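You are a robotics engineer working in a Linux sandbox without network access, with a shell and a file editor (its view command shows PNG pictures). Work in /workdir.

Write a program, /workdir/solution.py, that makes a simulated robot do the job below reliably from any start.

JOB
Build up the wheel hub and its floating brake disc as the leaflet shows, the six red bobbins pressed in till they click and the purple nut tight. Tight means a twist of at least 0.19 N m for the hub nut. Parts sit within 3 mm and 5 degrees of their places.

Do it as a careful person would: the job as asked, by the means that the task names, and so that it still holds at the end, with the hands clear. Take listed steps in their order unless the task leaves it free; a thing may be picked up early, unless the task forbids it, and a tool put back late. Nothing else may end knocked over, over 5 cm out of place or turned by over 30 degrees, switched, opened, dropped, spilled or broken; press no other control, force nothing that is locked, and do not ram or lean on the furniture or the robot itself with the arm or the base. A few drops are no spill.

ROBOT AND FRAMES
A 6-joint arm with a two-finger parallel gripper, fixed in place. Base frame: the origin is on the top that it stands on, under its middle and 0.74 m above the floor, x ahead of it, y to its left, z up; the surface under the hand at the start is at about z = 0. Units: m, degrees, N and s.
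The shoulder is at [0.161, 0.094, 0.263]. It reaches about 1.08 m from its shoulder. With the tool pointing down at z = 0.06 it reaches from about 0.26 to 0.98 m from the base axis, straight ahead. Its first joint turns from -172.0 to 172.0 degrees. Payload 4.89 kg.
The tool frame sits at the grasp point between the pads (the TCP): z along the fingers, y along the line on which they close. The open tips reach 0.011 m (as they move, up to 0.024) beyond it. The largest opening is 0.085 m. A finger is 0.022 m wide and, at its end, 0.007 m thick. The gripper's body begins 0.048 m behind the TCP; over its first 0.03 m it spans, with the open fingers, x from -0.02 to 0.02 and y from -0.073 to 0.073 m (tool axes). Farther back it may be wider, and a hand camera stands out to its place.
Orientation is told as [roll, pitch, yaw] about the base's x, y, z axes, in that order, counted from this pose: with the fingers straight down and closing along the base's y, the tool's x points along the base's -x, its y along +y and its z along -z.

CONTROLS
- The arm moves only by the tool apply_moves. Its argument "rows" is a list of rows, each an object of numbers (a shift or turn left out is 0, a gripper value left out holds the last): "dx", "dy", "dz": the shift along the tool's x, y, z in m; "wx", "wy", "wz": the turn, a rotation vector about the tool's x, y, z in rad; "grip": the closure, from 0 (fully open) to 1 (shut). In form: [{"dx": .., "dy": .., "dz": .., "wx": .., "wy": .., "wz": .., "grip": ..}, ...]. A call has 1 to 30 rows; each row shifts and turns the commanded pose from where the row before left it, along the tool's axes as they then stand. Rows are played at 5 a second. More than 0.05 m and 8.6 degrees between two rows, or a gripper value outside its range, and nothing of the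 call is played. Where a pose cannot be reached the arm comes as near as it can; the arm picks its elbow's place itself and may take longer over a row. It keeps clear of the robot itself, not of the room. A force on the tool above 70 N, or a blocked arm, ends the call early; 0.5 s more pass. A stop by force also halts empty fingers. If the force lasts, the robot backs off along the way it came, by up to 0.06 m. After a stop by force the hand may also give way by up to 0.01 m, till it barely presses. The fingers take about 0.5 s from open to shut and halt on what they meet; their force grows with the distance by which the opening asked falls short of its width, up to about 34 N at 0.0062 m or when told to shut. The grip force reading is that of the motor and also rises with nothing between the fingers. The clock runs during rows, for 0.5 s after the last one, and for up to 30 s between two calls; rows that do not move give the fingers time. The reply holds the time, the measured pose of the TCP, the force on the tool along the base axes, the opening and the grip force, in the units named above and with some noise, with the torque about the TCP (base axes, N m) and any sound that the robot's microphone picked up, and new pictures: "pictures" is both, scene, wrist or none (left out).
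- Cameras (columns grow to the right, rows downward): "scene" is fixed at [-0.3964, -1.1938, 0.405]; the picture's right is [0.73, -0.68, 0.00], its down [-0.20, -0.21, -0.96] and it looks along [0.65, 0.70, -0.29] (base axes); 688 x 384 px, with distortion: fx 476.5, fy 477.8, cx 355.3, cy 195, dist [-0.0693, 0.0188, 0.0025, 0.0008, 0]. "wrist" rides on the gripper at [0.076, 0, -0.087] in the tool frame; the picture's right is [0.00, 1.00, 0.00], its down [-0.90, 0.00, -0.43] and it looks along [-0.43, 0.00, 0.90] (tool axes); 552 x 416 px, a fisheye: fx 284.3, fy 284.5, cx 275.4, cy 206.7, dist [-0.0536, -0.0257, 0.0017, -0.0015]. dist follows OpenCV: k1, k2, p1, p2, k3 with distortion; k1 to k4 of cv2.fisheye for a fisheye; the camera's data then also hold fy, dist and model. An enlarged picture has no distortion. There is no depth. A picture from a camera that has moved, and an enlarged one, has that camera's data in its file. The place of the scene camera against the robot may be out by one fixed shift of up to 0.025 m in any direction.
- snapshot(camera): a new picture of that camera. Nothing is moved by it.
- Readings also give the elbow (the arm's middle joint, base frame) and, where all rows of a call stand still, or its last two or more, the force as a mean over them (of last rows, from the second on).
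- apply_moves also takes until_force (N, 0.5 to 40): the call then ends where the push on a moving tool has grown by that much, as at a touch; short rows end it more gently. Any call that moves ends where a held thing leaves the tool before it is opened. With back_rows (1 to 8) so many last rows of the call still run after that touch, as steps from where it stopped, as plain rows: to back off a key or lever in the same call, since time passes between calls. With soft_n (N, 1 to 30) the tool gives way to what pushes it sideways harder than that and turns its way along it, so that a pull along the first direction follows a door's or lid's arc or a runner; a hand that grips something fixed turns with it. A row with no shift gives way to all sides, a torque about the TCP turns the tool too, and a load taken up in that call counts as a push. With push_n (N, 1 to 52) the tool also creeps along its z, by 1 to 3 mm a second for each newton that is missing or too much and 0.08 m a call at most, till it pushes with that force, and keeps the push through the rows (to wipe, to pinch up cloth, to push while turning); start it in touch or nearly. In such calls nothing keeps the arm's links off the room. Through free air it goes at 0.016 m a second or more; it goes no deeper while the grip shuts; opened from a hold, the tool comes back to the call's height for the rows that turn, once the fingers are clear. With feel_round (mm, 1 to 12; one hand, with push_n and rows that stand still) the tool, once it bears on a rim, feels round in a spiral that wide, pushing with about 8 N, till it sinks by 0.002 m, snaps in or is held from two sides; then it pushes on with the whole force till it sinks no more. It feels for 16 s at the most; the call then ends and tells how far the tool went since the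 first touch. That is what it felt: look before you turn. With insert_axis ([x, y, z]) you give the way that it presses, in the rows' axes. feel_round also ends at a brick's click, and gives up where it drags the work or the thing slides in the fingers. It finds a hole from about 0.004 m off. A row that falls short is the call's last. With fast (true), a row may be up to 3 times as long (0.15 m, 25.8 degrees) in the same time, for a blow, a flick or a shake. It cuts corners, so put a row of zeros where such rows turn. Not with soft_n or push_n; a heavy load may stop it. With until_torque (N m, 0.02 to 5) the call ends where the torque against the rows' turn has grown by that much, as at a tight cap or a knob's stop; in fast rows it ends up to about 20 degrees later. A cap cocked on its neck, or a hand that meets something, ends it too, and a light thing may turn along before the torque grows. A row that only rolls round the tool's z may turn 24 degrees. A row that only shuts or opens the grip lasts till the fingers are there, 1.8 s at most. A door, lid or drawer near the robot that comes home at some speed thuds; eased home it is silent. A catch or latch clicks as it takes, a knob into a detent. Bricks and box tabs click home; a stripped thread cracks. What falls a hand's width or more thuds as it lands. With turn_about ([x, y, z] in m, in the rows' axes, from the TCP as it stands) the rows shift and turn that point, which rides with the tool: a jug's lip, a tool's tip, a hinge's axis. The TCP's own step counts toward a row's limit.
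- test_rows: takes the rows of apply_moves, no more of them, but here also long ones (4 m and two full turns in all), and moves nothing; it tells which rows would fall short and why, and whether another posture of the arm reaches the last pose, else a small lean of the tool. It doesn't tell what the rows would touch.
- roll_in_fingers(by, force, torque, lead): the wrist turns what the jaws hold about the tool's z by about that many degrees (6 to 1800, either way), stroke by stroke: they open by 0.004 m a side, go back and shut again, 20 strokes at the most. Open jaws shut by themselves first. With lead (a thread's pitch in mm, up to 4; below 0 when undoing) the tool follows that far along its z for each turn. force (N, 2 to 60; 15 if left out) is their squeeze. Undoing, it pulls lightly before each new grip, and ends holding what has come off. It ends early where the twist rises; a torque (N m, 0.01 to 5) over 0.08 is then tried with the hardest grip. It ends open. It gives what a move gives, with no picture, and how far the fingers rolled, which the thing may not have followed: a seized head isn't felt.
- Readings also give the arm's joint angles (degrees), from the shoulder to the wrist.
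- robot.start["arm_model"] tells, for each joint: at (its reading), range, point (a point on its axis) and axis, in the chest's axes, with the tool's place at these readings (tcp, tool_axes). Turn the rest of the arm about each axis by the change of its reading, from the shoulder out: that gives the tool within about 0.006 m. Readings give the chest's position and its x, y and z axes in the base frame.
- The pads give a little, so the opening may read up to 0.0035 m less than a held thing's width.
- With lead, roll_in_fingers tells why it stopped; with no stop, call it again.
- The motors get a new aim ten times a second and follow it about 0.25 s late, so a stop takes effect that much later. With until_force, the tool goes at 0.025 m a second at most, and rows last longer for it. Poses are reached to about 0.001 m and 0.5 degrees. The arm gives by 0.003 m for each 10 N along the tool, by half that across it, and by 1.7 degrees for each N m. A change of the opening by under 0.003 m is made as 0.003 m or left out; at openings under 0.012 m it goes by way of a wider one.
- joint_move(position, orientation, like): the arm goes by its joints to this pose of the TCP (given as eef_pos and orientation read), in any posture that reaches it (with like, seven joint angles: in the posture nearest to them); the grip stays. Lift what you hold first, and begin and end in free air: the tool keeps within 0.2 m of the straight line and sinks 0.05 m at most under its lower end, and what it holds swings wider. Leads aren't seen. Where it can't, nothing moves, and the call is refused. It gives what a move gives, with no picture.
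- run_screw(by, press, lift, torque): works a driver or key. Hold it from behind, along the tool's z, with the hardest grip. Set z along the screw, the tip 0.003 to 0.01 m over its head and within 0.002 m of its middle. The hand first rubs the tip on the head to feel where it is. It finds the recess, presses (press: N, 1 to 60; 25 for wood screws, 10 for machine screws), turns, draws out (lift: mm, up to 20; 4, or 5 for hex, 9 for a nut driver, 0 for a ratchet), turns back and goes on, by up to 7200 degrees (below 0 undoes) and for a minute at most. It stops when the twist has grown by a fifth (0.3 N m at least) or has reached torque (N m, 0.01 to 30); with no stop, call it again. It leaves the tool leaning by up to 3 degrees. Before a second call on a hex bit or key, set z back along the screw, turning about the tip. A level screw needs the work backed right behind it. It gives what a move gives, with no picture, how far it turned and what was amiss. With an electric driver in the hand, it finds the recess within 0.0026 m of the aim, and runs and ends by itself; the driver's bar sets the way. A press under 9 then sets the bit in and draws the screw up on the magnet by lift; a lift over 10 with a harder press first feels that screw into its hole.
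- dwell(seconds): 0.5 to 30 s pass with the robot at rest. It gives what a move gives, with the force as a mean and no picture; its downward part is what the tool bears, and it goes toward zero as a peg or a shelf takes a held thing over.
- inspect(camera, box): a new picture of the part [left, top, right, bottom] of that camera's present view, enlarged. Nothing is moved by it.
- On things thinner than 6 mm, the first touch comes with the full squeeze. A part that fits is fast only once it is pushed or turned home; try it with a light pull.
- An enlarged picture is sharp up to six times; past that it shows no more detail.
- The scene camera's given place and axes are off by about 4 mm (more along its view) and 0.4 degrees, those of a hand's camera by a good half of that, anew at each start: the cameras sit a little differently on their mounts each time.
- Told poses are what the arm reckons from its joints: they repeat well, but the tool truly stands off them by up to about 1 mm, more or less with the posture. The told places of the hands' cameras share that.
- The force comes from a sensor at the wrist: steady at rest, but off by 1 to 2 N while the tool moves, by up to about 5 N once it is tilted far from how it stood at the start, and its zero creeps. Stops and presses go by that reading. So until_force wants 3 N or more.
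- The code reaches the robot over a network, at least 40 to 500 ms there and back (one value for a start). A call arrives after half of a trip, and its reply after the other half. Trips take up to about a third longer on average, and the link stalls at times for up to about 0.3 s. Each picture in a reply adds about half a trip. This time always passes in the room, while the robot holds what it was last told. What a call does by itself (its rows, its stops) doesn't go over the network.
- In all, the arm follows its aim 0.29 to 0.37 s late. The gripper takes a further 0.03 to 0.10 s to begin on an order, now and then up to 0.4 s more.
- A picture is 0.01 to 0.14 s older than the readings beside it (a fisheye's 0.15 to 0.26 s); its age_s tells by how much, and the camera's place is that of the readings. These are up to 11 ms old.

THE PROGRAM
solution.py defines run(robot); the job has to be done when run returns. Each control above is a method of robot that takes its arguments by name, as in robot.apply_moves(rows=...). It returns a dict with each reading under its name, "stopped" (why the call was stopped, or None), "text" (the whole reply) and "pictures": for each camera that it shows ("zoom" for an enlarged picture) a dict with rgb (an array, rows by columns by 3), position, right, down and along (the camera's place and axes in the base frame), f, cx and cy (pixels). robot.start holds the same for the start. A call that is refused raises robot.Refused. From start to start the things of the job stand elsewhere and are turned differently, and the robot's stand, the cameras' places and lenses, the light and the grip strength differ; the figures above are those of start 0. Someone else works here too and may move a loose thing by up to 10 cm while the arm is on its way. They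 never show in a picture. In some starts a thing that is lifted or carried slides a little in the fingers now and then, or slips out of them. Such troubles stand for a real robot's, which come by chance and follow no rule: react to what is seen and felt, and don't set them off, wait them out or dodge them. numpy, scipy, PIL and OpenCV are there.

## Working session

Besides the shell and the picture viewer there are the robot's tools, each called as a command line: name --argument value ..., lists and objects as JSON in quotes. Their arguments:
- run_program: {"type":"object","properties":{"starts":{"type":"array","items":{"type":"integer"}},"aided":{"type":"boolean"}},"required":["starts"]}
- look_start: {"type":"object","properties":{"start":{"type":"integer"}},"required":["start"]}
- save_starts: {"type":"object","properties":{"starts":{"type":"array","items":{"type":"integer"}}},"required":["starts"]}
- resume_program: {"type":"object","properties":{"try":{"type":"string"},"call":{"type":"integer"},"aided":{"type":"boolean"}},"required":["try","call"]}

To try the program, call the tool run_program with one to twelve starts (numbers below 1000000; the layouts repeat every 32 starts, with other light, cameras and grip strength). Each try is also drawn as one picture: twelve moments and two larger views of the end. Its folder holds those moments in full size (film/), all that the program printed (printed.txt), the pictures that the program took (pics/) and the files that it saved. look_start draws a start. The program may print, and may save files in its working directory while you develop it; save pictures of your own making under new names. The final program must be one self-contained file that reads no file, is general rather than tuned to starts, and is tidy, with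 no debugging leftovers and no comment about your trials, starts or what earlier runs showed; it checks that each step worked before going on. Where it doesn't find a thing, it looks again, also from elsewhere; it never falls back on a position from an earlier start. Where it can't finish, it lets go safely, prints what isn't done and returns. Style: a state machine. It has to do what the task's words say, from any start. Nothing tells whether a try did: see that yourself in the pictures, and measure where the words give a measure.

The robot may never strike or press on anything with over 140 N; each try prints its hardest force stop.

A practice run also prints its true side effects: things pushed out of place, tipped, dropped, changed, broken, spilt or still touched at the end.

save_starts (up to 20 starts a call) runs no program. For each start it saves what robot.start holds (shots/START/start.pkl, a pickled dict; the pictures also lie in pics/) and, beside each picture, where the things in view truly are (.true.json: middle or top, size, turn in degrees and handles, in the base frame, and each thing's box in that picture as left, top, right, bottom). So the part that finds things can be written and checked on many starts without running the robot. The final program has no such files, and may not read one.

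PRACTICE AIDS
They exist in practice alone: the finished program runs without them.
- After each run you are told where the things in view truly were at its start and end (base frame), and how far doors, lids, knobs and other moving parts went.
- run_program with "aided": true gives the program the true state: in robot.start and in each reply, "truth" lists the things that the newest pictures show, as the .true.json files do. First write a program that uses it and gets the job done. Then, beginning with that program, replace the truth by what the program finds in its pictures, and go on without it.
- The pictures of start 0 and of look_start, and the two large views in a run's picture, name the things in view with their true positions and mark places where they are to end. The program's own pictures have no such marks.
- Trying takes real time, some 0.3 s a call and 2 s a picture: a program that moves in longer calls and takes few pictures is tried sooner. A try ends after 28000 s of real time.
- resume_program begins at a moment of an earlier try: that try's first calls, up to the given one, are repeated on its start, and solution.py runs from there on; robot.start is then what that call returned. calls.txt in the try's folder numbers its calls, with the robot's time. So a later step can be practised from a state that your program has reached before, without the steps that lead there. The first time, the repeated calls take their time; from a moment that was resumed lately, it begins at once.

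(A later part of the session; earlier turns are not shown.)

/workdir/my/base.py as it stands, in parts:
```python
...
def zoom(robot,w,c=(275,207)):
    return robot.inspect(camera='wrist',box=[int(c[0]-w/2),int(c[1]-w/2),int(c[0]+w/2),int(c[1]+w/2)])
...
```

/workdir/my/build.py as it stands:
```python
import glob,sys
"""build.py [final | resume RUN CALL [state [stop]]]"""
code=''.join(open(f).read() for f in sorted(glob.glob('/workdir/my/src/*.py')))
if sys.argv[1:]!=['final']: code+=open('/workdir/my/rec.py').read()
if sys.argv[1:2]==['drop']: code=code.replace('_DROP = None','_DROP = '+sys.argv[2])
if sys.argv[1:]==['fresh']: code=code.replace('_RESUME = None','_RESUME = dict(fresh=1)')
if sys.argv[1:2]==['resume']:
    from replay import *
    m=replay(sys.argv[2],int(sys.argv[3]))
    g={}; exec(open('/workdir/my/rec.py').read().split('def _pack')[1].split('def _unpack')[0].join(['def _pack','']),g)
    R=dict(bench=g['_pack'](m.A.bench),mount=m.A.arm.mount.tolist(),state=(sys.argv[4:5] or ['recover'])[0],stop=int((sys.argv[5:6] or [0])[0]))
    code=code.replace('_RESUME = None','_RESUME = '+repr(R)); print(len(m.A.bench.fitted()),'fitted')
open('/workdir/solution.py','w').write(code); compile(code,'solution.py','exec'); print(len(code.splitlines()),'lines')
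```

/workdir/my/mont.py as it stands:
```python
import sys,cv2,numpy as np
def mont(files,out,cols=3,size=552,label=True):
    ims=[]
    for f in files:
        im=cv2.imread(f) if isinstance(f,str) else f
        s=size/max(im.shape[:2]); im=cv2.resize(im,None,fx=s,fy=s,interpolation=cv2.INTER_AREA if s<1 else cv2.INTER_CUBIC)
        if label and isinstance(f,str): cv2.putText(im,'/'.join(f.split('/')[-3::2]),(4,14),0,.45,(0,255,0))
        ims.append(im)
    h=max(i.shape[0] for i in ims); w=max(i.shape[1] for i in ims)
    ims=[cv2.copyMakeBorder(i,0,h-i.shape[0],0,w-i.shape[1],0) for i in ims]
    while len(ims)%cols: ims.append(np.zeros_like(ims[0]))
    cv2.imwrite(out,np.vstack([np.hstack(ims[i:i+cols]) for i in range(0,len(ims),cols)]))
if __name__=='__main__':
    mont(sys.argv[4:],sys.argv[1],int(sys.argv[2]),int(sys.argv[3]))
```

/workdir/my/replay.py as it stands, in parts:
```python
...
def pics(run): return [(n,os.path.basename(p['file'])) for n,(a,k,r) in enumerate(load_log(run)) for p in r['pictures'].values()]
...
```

```bash
cd /workdir && for s in 323 339 336; do echo == $s; sed -n '/offset/,$p' runs/046_start$s/dev.txt | grep -v "leaflet (\|recover\|survey\|take_stock\|^   carr\|^   brak\|ref \|slipped\|DROP" | sed 's/ d=\[[^]]*\]//; s/(the readings.*//' | cut -c1-105 | awk '!s[$0]++' | head -42; done; python3 - <<'E'
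import sys; sys.path.insert(0,'my')
import cv2,glob,os
from mont import mont
ims=[]
for s in (323,339,336):
    fs=sorted(glob.glob(f'runs/046_start{s}/pics/*zoom.png'),key=lambda f:int(os.path.basename(f).split('_')[0]))
    ims+=[cv2.imread(f) for f in fs[-3:]]+[cv2.imread(sorted(glob.glob(f'runs/046_start{s}/film/*.png'))[-1])]
mont(ims,'my/a.png',4,330)
E
```

```text
== 323
      offset 16
#127 276s search carrier
   rec carr (473.0,-86.2,39.3)y51.1t7.3 a=7.3 s=0.16
   rec carr (488.2,-96.2,27.9)y-42.2t6.5 a=6.5 s=0.16
   rec carr (411.8,-108.5,28.8)y-5.3t25.7 a=25.7 s=0.71
   cpu 19s
#143 341s examine carrier
   rec carr (411.7,-108.8,28.5)y-5.3t25.8 a=0.1 s=0.83
#149 355s approach carrier
   fit lean 20 yaw -20 open 68 cost 0
Hitch in pick: the fingers did not get hold of the carrier
#185 422s search carrier
   rec carr (411.8,-109.3,28.4)y-4.9t25.5 a=0.4 s=0.72
#191 451s examine carrier
   rec carr (411.6,-109.6,28.5)y-4.9t25.6 a=0.1 s=0.83
#197 461s approach carrier
   fit lean 20 yaw -19 open 68 cost 0
#204 481s carry carrier
Hitch in carry: there is no way to put the carrier down
      offset 20
#232 544s examine carrier
   rec carr (468.0,-457.1,0.1)y-7.2t0.2 a=0.2 s=0.85
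#238 571s approach carrier
   fit lean 0 yaw -157 open 68 cost 0
#246 586s carry carrier
      offset 44
#273 637s search carrier
   rec carr (489.1,-88.6,32.9)y-40.1t25.5 a=25.5 s=0.14
   rec carr (486.5,-88.0,16.5)y-37.6t2.9 a=2.9 s=0.13
   rec carr (470.7,60.0,11.5)y-18.6t2.9 a=2.9 s=0.30
   rec carr (469.9,59.7,18.8)y-239.3t177.6 a=177.6 s=0.42
   rec carr (474.2,-89.3,114.8)y34.3t43.8 a=43.8 s=0.25
   rec carr (465.9,-95.7,104.7)y-15.4t43.9 a=43.9 s=0.18
Hitch in search: no carrier is to be seen
#323 793s search carrier
   rec carr (470.2,59.6,11.3)y-18.6t3.0 a=3.0 s=0.31
   rec carr (471.5,60.2,18.4)y-10.5t178.7 a=178.7 s=0.45
   rec carr (512.5,-73.7,110.1)y-10.1t48.5 a=48.5 s=0.26
   rec carr (516.1,-81.4,114.6)y55.4t46.4 a=46.4 s=0.11
#360 901s search carrier
   rec carr (472.1,59.0,20.0)y-266.6t176.7 a=176.7 s=0.35
   rec carr (471.5,59.6,18.8)y-135.7t178.8 a=178.8 s=0.50
== 339
      offset 46
#135 300s search carrier
   rec carr (543.3,-156.9,17.7)y12.7t15.8 a=15.8 s=0.17
   rec carr (543.2,-156.2,17.2)y53.0t15.7 a=15.7 s=0.14
   rec carr (599.6,-189.0,19.8)y59.6t17.9 a=17.9 s=0.75
   cpu 20s
#153 366s examine carrier
   rec carr (600.0,-189.4,19.7)y59.6t17.8 a=0.1 s=0.77
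#159 376s approach carrier
   fit lean 18 yaw -269 open 68 cost 0
#167 391s carry carrier
      offset 32
#193 439s search carrier
   rec carr (520.7,-124.5,5.0)y-39.3t5.5 a=5.5 s=0.27
   rec carr (523.4,-125.7,16.9)y-56.3t11.6 a=11.6 s=0.17
   rec carr (497.0,-17.3,18.7)y53.4t14.8 a=14.8 s=0.84
#209 498s examine carrier
   rec carr (496.9,-16.9,18.4)y53.4t14.8 a=0.0 s=0.89
#215 509s approach carrier
   fit lean 15 yaw -97 open 68 cost 0
#223 523s carry carrier
      offset 44
#249 576s search carrier
   rec carr (506.1,-106.3,27.5)y-50.3t22.8 a=22.8 s=0.13
   rec carr (507.8,-103.2,19.6)y-44.4t7.9 a=7.9 s=0.13
   rec carr (505.0,-6.7,20.7)y-115.6t175.9 a=175.9 s=0.35
   rec carr (504.1,-8.6,19.8)y-246.7t179.3 a=179.3 s=0.47
   rec carr (544.4,-108.8,103.9)y46.4t48.4 a=48.4 s=0.21
   rec carr (523.4,-126.7,37.0)y75.1t1.1 a=1.1 s=0.25
Hitch in search: no carrier is to be seen
#297 716s search carrier
   rec carr (504.8,-9.2,19.7)y-247.6t177.5 a=177.5 s=0.33
   rec carr (504.0,-7.5,19.5)y-244.1t178.0 a=178.0 s=0.46
   rec carr (541.3,-106.3,103.1)y0.6t47.9 a=47.9 s=0.25
   rec carr (543.4,-105.1,96.4)y50.6t45.8 a=45.8 s=0.17
#337 828s search carrier
   rec carr (502.1,-8.1,20.1)y-135.9t175.8 a=175.8 s=0.29
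   rec carr (504.0,-8.0,19.5)y-131.4t179.1 a=179.1 s=0.39
   rec carr (507.1,-112.0,114.0)y42.5t43.9 a=43.9 s=0.31
   rec carr (492.4,-115.8,101.5)y19.9t43.8 a=43.8 s=0.22
#376 941s search carrier
   rec carr (502.9,-9.1,20.2)y-143.6t177.4 a=177.4 s=0.28
== 336
      offset 37
#150 335s search carrier
   rec carr (284.7,-348.2,22.7)y16.2t17.9 a=17.9 s=0.14
   rec carr (293.3,-347.6,29.5)y5.7t11.0 a=11.0 s=0.15
   rec carr (326.6,-299.9,25.0)y23.6t22.3 a=22.3 s=0.86
   cpu 20s
#165 393s examine carrier
   rec carr (326.5,-299.8,24.8)y23.5t22.2 a=0.2 s=0.85
#171 404s approach carrier
   fit lean 22 yaw -70 open 68 cost 0
#178 420s carry carrier
      offset 41
#205 478s search carrier
   rec carr (268.0,-336.4,20.6)y-17.6t10.4 a=10.4 s=0.13
   rec carr (270.3,-338.5,26.0)y-49.4t23.2 a=23.2 s=0.10
   rec carr (201.8,-222.7,25.4)y10.4t162.7 a=162.7 s=0.42
   rec carr (202.2,-222.1,25.8)y70.1t163.8 a=163.8 s=0.58
   cpu 35s
#225 558s examine carrier
   rec carr (202.0,-222.0,25.9)y-165.9t163.3 a=0.9 s=0.48
   rec carr (202.0,-221.9,25.8)y-58.2t163.3 a=0.8 s=0.58
   cpu 17s
#237 599s approach carrier
Hitch in approach: there is no way to take the carrier
#258 647s search carrier
   rec carr (201.1,-222.5,26.1)y-166.5t161.5 a=1.9 s=0.43
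   rec carr (202.0,-222.0,25.9)y-164.8t163.2 a=0.3 s=0.61
   cpu 16s
#268 692s examine carrier
   rec carr (202.2,-222.0,26.2)y-46.6t163.6 a=0.5 s=0.46
   rec carr (202.3,-222.0,26.1)y-44.1t163.6 a=0.4 s=0.59
#282 738s approach carrier
#303 787s search carrier
   rec carr (202.8,-222.4,26.9)y-48.9t163.4 a=0.5 s=0.26
   rec carr (202.2,-221.7,25.9)y-41.0t163.9 a=0.3 s=0.36
   rec carr (200.1,-222.1,25.4)y-163.2t161.4 a=161.4 s=0.48
   rec carr (202.5,-222.8,26.0)y-170.4t163.2 a=163.2 s=0.53
   cpu 34s
#328 885s examine carrier
   rec carr (203.2,-222.4,27.3)y-50.7t163.1 a=1.9 s=0.28
   rec carr (203.7,-220.7,18.1)y70.5t15.0 a=175.5 s=0.34
Hitch in examine: the carrier is not where it was seen
```

View /workdir/my/a.png

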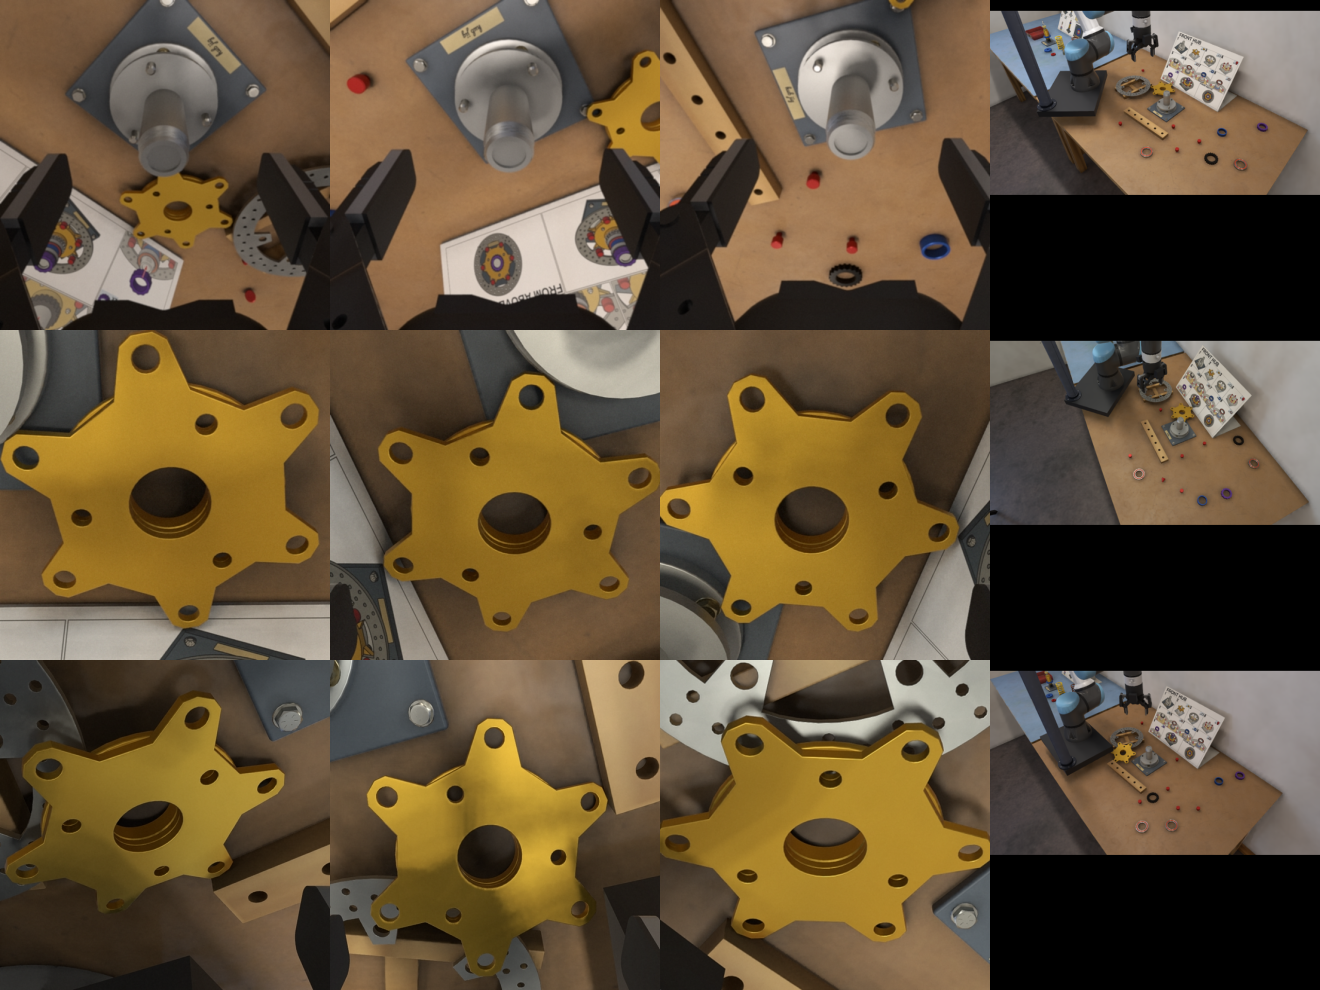

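```bash
cd /workdir && python3 my/build.py drop "{'toothed ring':2,'bearing':2,'spacer':2,'nut':2,'over':(6,34)}"
```

```text
2230 lines
```

run_program --starts '[323,339,334,333,341]'

```text
start 323: the program ran to its end; ended at 2874 s after 1337 calls; force stops 0; side effects: hub nut on the floor; picture: runs/047_start323/film.png
truly, at the start (base frame, m): disc carrier middle [0.64, -0.17, 0.01], turned -25.0 degrees; floating brake disc middle [0.302, 0.087, 0.024], turned -44.0 degrees; toothed ring middle [0.666, -0.415, 0.005], turned 175.0 degrees; wheel bearing middle [0.393, -0.376, 0.005], turned 12.0 degrees; bearing spacer middle [0.743, -0.27, 0.008], turned 55.0 degrees; wheel bearing middle [0.782, -0.448, 0.005], turned 69.0 degrees; disc bobbin middle [0.261, -0.21, 0.01], turned -92.0 degrees; disc bobbin middle [0.432, -0.004, 0.01], turned -42.0 degrees; disc bobbin middle [0.527, -0.042, 0.018], turned -13.0 degrees; disc bobbin middle [0.525, -0.371, 0.01], turned -147.0 degrees; disc bobbin middle [0.627, -0.326, 0.01], turned -104.0 degrees; disc bobbin middle [0.516, -0.233, 0.01], turned 99.0 degrees; hub nut middle [0.948, -0.238, 0.006], turned 142.0 degrees; leaflet middle [0.671, 0.091, 0.133], turned -45.0 degrees; disc rest middle [0.302, 0.087, 0.011], turned -52.0 degrees; bobbin board middle [0.382, -0.198, 0.009], turned -45.0 degrees
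truly, at the end (base frame, m): disc carrier middle [0.488, -0.092, 0.046], turned -45.0 degrees; floating brake disc middle [0.488, -0.092, 0.043], turned -45.0 degrees; toothed ring middle [0.488, -0.092, 0.06], turned 67.0 degrees; wheel bearing middle [0.488, -0.092, 0.069], turned 13.0 degrees; bearing spacer middle [0.488, -0.092, 0.082], turned 35.0 degrees; wheel bearing middle [0.488, -0.092, 0.094], turned -106.0 degrees; disc bobbin middle [0.427, -0.108, 0.045], turned -33.0 degrees; disc bobbin middle [0.444, -0.047, 0.045], turned 42.0 degrees; disc bobbin middle [0.504, -0.031, 0.045], turned 90.0 degrees; disc bobbin middle [0.549, -0.076, 0.045], turned -147.0 degrees; disc bobbin middle [0.472, -0.153, 0.045], turned -104.0 degrees; disc bobbin middle [0.533, -0.137, 0.045], turned 99.0 degrees; bobbin board middle [0.382, -0.198, 0.009], turned -45.0 degrees; disc rest middle [0.302, 0.087, 0.011], turned -52.0 degrees; leaflet middle [0.671, 0.091, 0.133], turned -45.0 degrees
search: no nut is to be seen | search: no nut is to be seen | search: no nut is to be seen | search: no nut is to be seen | search: no nut is to be seen | search: no nut is to be seen | Not finished: no nut is to be seen. Not fitted: nu

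start 339: the program ran to its end; ended at 1869 s after 868 calls; force stops 0; side effects: none; picture: runs/047_start339/film.png
truly, at the start (base frame, m): disc carrier middle [0.724, -0.256, 0.01], turned 136.0 degrees; floating brake disc middle [0.3, 0.099, 0.024], turned -40.0 degrees; toothed ring middle [0.84, -0.074, 0.005], turned -122.0 degrees; wheel bearing middle [0.419, -0.435, 0.005], turned -50.0 degrees; bearing spacer middle [0.735, -0.454, 0.008], turned -33.0 degrees; wheel bearing middle [0.935, -0.184, 0.005], turned 148.0 degrees; disc bobbin middle [0.34, -0.363, 0.01], turned -7.0 degrees; disc bobbin middle [0.584, -0.273, 0.01], turned 89.0 degrees; disc bobbin middle [0.38, -0.029, 0.01], turned -173.0 degrees; disc bobbin middle [0.605, -0.206, 0.01], turned -16.0 degrees; disc bobbin middle [0.635, -0.444, 0.01], turned -74.0 degrees; disc bobbin middle [0.672, -0.162, 0.01], turned 71.0 degrees; hub nut middle [0.832, -0.384, 0.006], turned -76.0 degrees; leaflet middle [0.616, 0.099, 0.133], turned -45.0 degrees; disc rest middle [0.3, 0.099, 0.011], turned -48.0 degrees
truly, at the end (base frame, m): disc carrier middle [0.523, -0.128, 0.046], turned -165.0 degrees; floating brake disc middle [0.524, -0.128, 0.043], turned -45.0 degrees; toothed ring middle [0.522, -0.056, 0.056], turned 163.0 degrees; wheel bearing middle [0.419, -0.435, 0.005], turned -50.0 degrees; bearing spacer middle [0.735, -0.454, 0.008], turned -33.0 degrees; wheel bearing middle [0.935, -0.184, 0.005], turned 148.0 degrees; disc bobbin middle [0.507, -0.188, 0.045], turned -53.0 degrees; disc bobbin middle [0.568, -0.172, 0.045], turned 89.0 degrees; disc bobbin middle [0.462, -0.144, 0.045], turned -172.0 degrees; disc bobbin middle [0.479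, -0.083, 0.045], turned -75.0 degrees; disc bobbin middle [0.584, -0.111, 0.045], turned 71.0 degrees; hub nut middle [0.832, -0.384, 0.006], turned -76.0 degrees; bobbin board middle [0.417, -0.233, 0.009], turned -45.0 degrees
e toothed ring is not where it was seen | pick: the toothed ring is no longer where it was | examine: the toothed ring is not where it was seen | pick: the toothed ring is no longer where it was | examine: the toothed ring is not where it was seen | Not finished: the toothed ring is not where it was

start 334: the program ran to its end; ended at 2171 s after 1023 calls; force stops 0; side effects: none; picture: runs/047_start334/film.png
truly, at the start (base frame, m): disc carrier middle [0.058, 0.683, 0.01], turned 105.0 degrees; floating brake disc middle [0.244, 0.175, 0.024], turned 78.0 degrees; toothed ring middle [0.325, 0.678, 0.005], turned 163.0 degrees; wheel bearing middle [0.09, 0.898, 0.005], turned 94.0 degrees; bearing spacer middle [0.367, 0.539, 0.008], turned -55.0 degrees; wheel bearing middle [0.291, 0.814, 0.005], turned 5.0 degrees; disc bobbin middle [0.207, 0.576, 0.01], turned -5.0 degrees; disc bobbin middle [0.212, 0.694, 0.01], turned 10.0 degrees; disc bobbin middle [0.202, 0.734, 0.01], turned -173.0 degrees; disc bobbin middle [-0.005, 0.471, 0.01], turned 117.0 degrees; disc bobbin middle [0.062, 0.563, 0.01], turned -129.0 degrees; disc bobbin middle [0.246, 0.65, 0.01], turned 88.0 degrees; hub nut middle [0.007, 0.91, 0.006], turned 18.0 degrees; bobbin board middle [0.27, 0.46, 0.009], turned 90.0 degrees; disc rest middle [0.244, 0.175, 0.011], turned 70.0 degrees
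truly, at the end (base frame, m): disc carrier middle [0.12, 0.46, 0.046], turned 90.0 degrees; floating brake disc middle [0.12, 0.46, 0.043], turned 90.0 degrees; toothed ring middle [0.12, 0.46, 0.06], turned -75.0 degrees; wheel bearing middle [0.12, 0.46, 0.094], turned 107.0 degrees; bearing spacer middle [0.12, 0.46, 0.082], turned 171.0 degrees; wheel bearing middle [0.12, 0.46, 0.069], turned 94.0 degrees; disc bobbin middle [0.175, 0.492, 0.046], turned -5.0 degrees; disc bobbin middle [0.175, 0.429, 0.046], turned 11.0 degrees; disc bobbin middle [0.066, 0.428, 0.046], turned -173.0 degrees; disc bobbin middle [0.066, 0.491, 0.046], turned 164.0 degrees; disc bobbin middle [0.121, 0.397, 0.046], turned -128.0 degrees; disc bobbin middle [0.12, 0.523, 0.046], turned 88.0 degrees; hub nut middle [0.12, 0.46, 0.106], turned -9.0 degrees; leaflet middle [-0.139, 0.46, 0.133], turned 90.0 degrees; bobbin board middle [0.27, 0.46, 0.009], turned 90.0 degrees; disc rest middle [0.244, 0.175, 0.011], turned 70.0 degrees
examine: the bobbin is not where it was seen | The hub is built up: all six bobbins have clicked

start 333: the program ran to its end; ended at 2225 s after 1063 calls; force stops 0; side effects: none; picture: runs/047_start333/film.png
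truly, at the start (base frame, m): disc carrier middle [0.368, -0.713, 0.01], turned -89.0 degrees; floating brake disc middle [0.321, -0.167, 0.024], turned -81.0 degrees; toothed ring middle [0.142, -0.693, 0.005], turned 57.0 degrees; wheel bearing middle [0.142, -0.845, 0.005], turned -178.0 degrees; bearing spacer middle [0.378, -0.892, 0.008], turned 175.0 degrees; wheel bearing middle [0.25, -0.923, 0.005], turned -77.0 degrees; disc bobbin middle [0.107, -0.376, 0.01], turned 97.0 degrees; disc bobbin middle [0.131, -0.567, 0.01], turned -119.0 degrees; disc bobbin middle [0.246, -0.683, 0.01], turned 155.0 degrees; disc bobbin middle [0.439, -0.532, 0.01], turned -104.0 degrees; disc bobbin middle [0.393, -0.576, 0.01], turned 168.0 degrees; disc bobbin middle [0.235, -0.568, 0.01], turned -164.0 degrees; hub nut middle [0.492, -0.883, 0.006], turned -42.0 degrees
truly, at the end (base frame, m): disc carrier middle [0.33, -0.46, 0.046], turned -90.0 degrees; floating brake disc middle [0.33, -0.46, 0.043], turned 30.0 degrees; toothed ring middle [0.33, -0.46, 0.06], turned -128.0 degrees; wheel bearing middle [0.33, -0.46, 0.069], turned -178.0 degrees; bearing spacer middle [0.33, -0.46, 0.082], turned 27.0 degrees; wheel bearing middle [0.33, -0.46, 0.094], turned -44.0 degrees; disc bobbin middle [0.384, -0.428, 0.045], turned 117.0 degrees; disc bobbin middle [0.275, -0.429, 0.045], turned -131.0 degrees; disc bobbin middle [0.33, -0.523, 0.045], turned 155.0 degrees; disc bobbin middle [0.385, -0.491, 0.045], turned 21.0 degrees; disc bobbin middle [0.329, -0.397, 0.045], turned 139.0 degrees; disc bobbin middle [0.276, -0.492, 0.045], turned -164.0 degrees; hub nut middle [0.33, -0.46, 0.106], turned 80.0 degrees; leaflet middle [0.584, -0.471, 0.133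], turned -91.0 degrees; bobbin board middle [0.177, -0.46, 0.009], turned -91.0 degrees; disc rest middle [0.321, -0.167, 0.011], turned -89.0 degrees
examine: the bobbin is not where it was seen | The hub is built up: all six bobbins have clicked

start 341: the program ran to its end; ended at 2349 s after 1053 calls; force stops 0; side effects: none; picture: runs/047_start341/film.png
truly, at the start (base frame, m): disc carrier middle [0.379, -0.675, 0.01], turned -85.0 degrees; floating brake disc middle [0.253, -0.157, 0.024], turned -106.0 degrees; toothed ring middle [0.263, -0.884, 0.005], turned 124.0 degrees; wheel bearing middle [0.132, -0.644, 0.005], turned 91.0 degrees; bearing spacer middle [0.437, -0.879, 0.008], turned -103.0 degrees; wheel bearing middle [0.35, -0.82, 0.005], turned -90.0 degrees; disc bobbin middle [0.026, -0.511, 0.01], turned 174.0 degrees; disc bobbin middle [0.348, -0.569, 0.01], turned -100.0 degrees; disc bobbin middle [0.446, -0.553, 0.01], turned -161.0 degrees; disc bobbin middle [0.156, -0.76, 0.01], turned 138.0 degrees; disc bobbin middle [0.26, -0.571, 0.01], turned 118.0 degrees; disc bobbin middle [0.468, -0.815, 0.01], turned -4.0 degrees; hub nut middle [0.563, -0.791, 0.006], turned 22.0 degrees; bobbin board middle [0.18, -0.46, 0.009], turned -90.0 degrees; disc rest middle [0.253, -0.157, 0.011], turned -114.0 degrees
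truly, at the end (base frame, m): disc carrier middle [0.33, -0.46, 0.046], turned -90.0 degrees; floating brake disc middle [0.33, -0.46, 0.043], turned -30.0 degrees; toothed ring middle [0.26, -0.373, 0.028], turned -97.0 degrees; wheel bearing middle [0.132, -0.644, 0.005], turned 91.0 degrees; bearing spacer middle [0.437, -0.879, 0.008], turned -103.0 degrees; wheel bearing middle [0.35, -0.82, 0.005], turned -90.0 degrees; disc bobbin middle [0.33, -0.397, 0.045], turned -145.0 degrees; disc bobbin middle [0.275, -0.491, 0.045], turned 48.0 degrees; disc bobbin middle [0.384, -0.491, 0.045], turned -162.0 degrees; disc bobbin middle [0.275, -0.428, 0.045], turned 138.0 degrees; disc bobbin middle [0.33, -0.523, 0.045], turned -29.0 degrees; disc bobbin middle [0.384, -0.428, 0.045], turned -4.0 degrees; hub nut middle [0.563, -0.791, 0.006], turned 22.0 degrees; bobbin board middle [0.18, -0.46, 0.009], turned -90.0 degrees
search: no toothed ring is to be seen | search: no toothed ring is to be seen | search: no toothed ring is to be seen | search: no toothed ring is to be seen | search: no toothed ring is to be seen | search: no toothed ring is to be seen | Not finished: no toothed ring is to be seen. Not f
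```

```bash
cd /workdir && for s in 339 341; do echo == $s; tac runs/047_start$s/dev.txt | sed '/offset/q' | tac | grep -v "leaflet (\|recover\|survey\|take_stock\|^   carr\|^   brak\|slipped\|DROP\|cpu" | sed 's/ d=\[[^]]*\]//; s/(the readings.*//' | cut -c1-105 | head -24; done; cd my; python3 - <<'E'
from replay import *
ims=[]
for s in (339,341):
    run=f'047_start{s}'; t=open(f'/workdir/runs/{run}/dev.txt').read(); n=int(re.findall(r'#(\d+) DROP',t)[-1]); print(n)
    P=[f for k,f in pics(run) if k>n]; print(P[:16])
    ims+=[cv2.imread(f'/workdir/runs/{run}/pics/{f}') for f in [P[2]]+P[6:9]]
mont(ims,'a.png',4,380)
E
```

```text
== 339
      offset 20
   bear[935,-183,-1] bear[420,-434,-1] spac[736,-453,-1] nut[833,-383,-1]
#615 1206s search toothed ring
   rec toot (523.3,-124.7,44.2)y-3.4t6.0 a=6.0 s=0.49
   rec toot (525.7,-123.8,43.2)y6.7t13.5 a=13.5 s=0.38
   rec toot (523.6,-127.1,88.6)y2.1t2.1 a=2.1 s=0.30
   rec toot (522.0,-127.3,88.5)y-0.7t3.9 a=3.9 s=0.30
   rec toot (490.1,-218.7,32.3)y9.8t44.5 a=44.5 s=0.52
#645 1300s examine toothed ring
   rec toot (480.4,-209.1,20.6)y-4.1t51.9 a=15.2 s=0.29
   rec toot (466.5,-210.5,25.1)y31.5t68.1 a=26.7 s=0.34
Hitch in examine: the toothed ring is not where it was seen
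   bear[421,-431,-1] bear[935,-183,-1] spac[736,-451,-1] nut[833,-382,-1]
#674 1360s search toothed ring
   rec toot (508.8,-177.9,29.4)y37.5t80.2 a=118.9 s=0.53
#680 1388s examine toothed ring
   rec toot (499.5,-168.4,34.1)y42.9t80.7 a=3.2 s=0.32
   rec toot (500.9,-169.4,33.0)y37.9t80.7 a=2.2 s=0.22
Hitch in examine: the toothed ring is not where it was seen
   bear[935,-183,-1] bear[420,-434,-1] spac[735,-453,-1] nut[833,-383,-1]
#709 1452s search toothed ring
   rec toot (494.1,-171.6,84.3)y-4.5t33.9 a=67.2 s=0.26
   rec toot (493.7,-171.9,83.3)y-4.7t28.0 a=72.5 s=0.25
   rec toot (522.6,-127.3,88.7)y2.0t3.5 a=3.5 s=0.37
== 341
      offset 30
   bear[350,-819,0] bear[131,-643,0] spac[438,-878,0] nut[564,-790,0]
#621 1219s search toothed ring
   rec toot (330.4,-451.2,48.1)y-5.4t16.0 a=16.0 s=0.47
   rec toot (332.5,-457.3,42.5)y-0.6t13.1 a=13.1 s=0.34
   rec toot (331.8,-460.5,89.3)y4.0t4.3 a=4.3 s=0.29
   rec toot (332.2,-461.5,95.6)y-11.2t24.9 a=24.9 s=0.22
   rec toot (349.3,-428.5,89.1)y-2.2t13.0 a=13.0 s=0.23
   rec toot (361.4,-404.1,35.0)y6.7t49.9 a=49.9 s=0.28
   rec toot (229.8,-433.1,30.8)y-0.7t54.2 a=54.2 s=0.38
   rec toot (217.0,-427.4,50.3)y-7.9t49.0 a=49.0 s=0.22
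   rec toot (254.0,-461.1,51.1)y-5.9t38.4 a=38.4 s=0.28
   rec toot (226.8,-434.9,51.3)y-173.3t73.0 a=73.0 s=0.43
Hitch in search: no toothed ring is to be seen
   bear[133,-642,0] bear[351,-819,0] spac[437,-878,0] nut[563,-790,0]
#709 1441s search toothed ring
   rec toot (330.5,-460.4,88.9)y-6.6t1.2 a=1.2 s=0.33
   rec toot (332.0,-461.6,95.2)y-1.8t24.8 a=24.8 s=0.21
   rec toot (211.5,-523.8,47.0)y2.5t16.2 a=16.2 s=0.16
   rec toot (210.1,-509.4,48.3)y4.4t13.9 a=13.9 s=0.11
   rec toot (219.4,-442.5,30.5)y-10.9t33.0 a=33.0 s=0.13
   rec toot (214.7,-430.2,50.0)y-1.6t37.7 a=37.7 s=0.15
Hitch in search: no toothed ring is to be seen
   bear[349,-820,0] bear[131,-645,0] spac[437,-879,0] nut[564,-791,0]
594
['657_wrist.png', '660_wrist.png', '663_wrist.png', '666_wrist.png', '669_wrist.png', '672_wrist.png', '676_zoom.png', '679_zoom.png', '683_zoom.png', '687_zoom.png', '690_zoom.png', '693_zoom.png', '696_wrist.png', '701_zoom.png', '704_zoom.png', '707_zoom.png']
600
['663_wrist.png', '666_wrist.png', '669_wrist.png', '672_wrist.png', '675_wrist.png', '678_wrist.png', '682_zoom.png', '685_zoom.png', '688_zoom.png', '691_zoom.png', '694_zoom.png', '697_zoom.png', '700_wrist.png', '703_zoom.png', '707_zoom.png', '711_zoom.png']
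```

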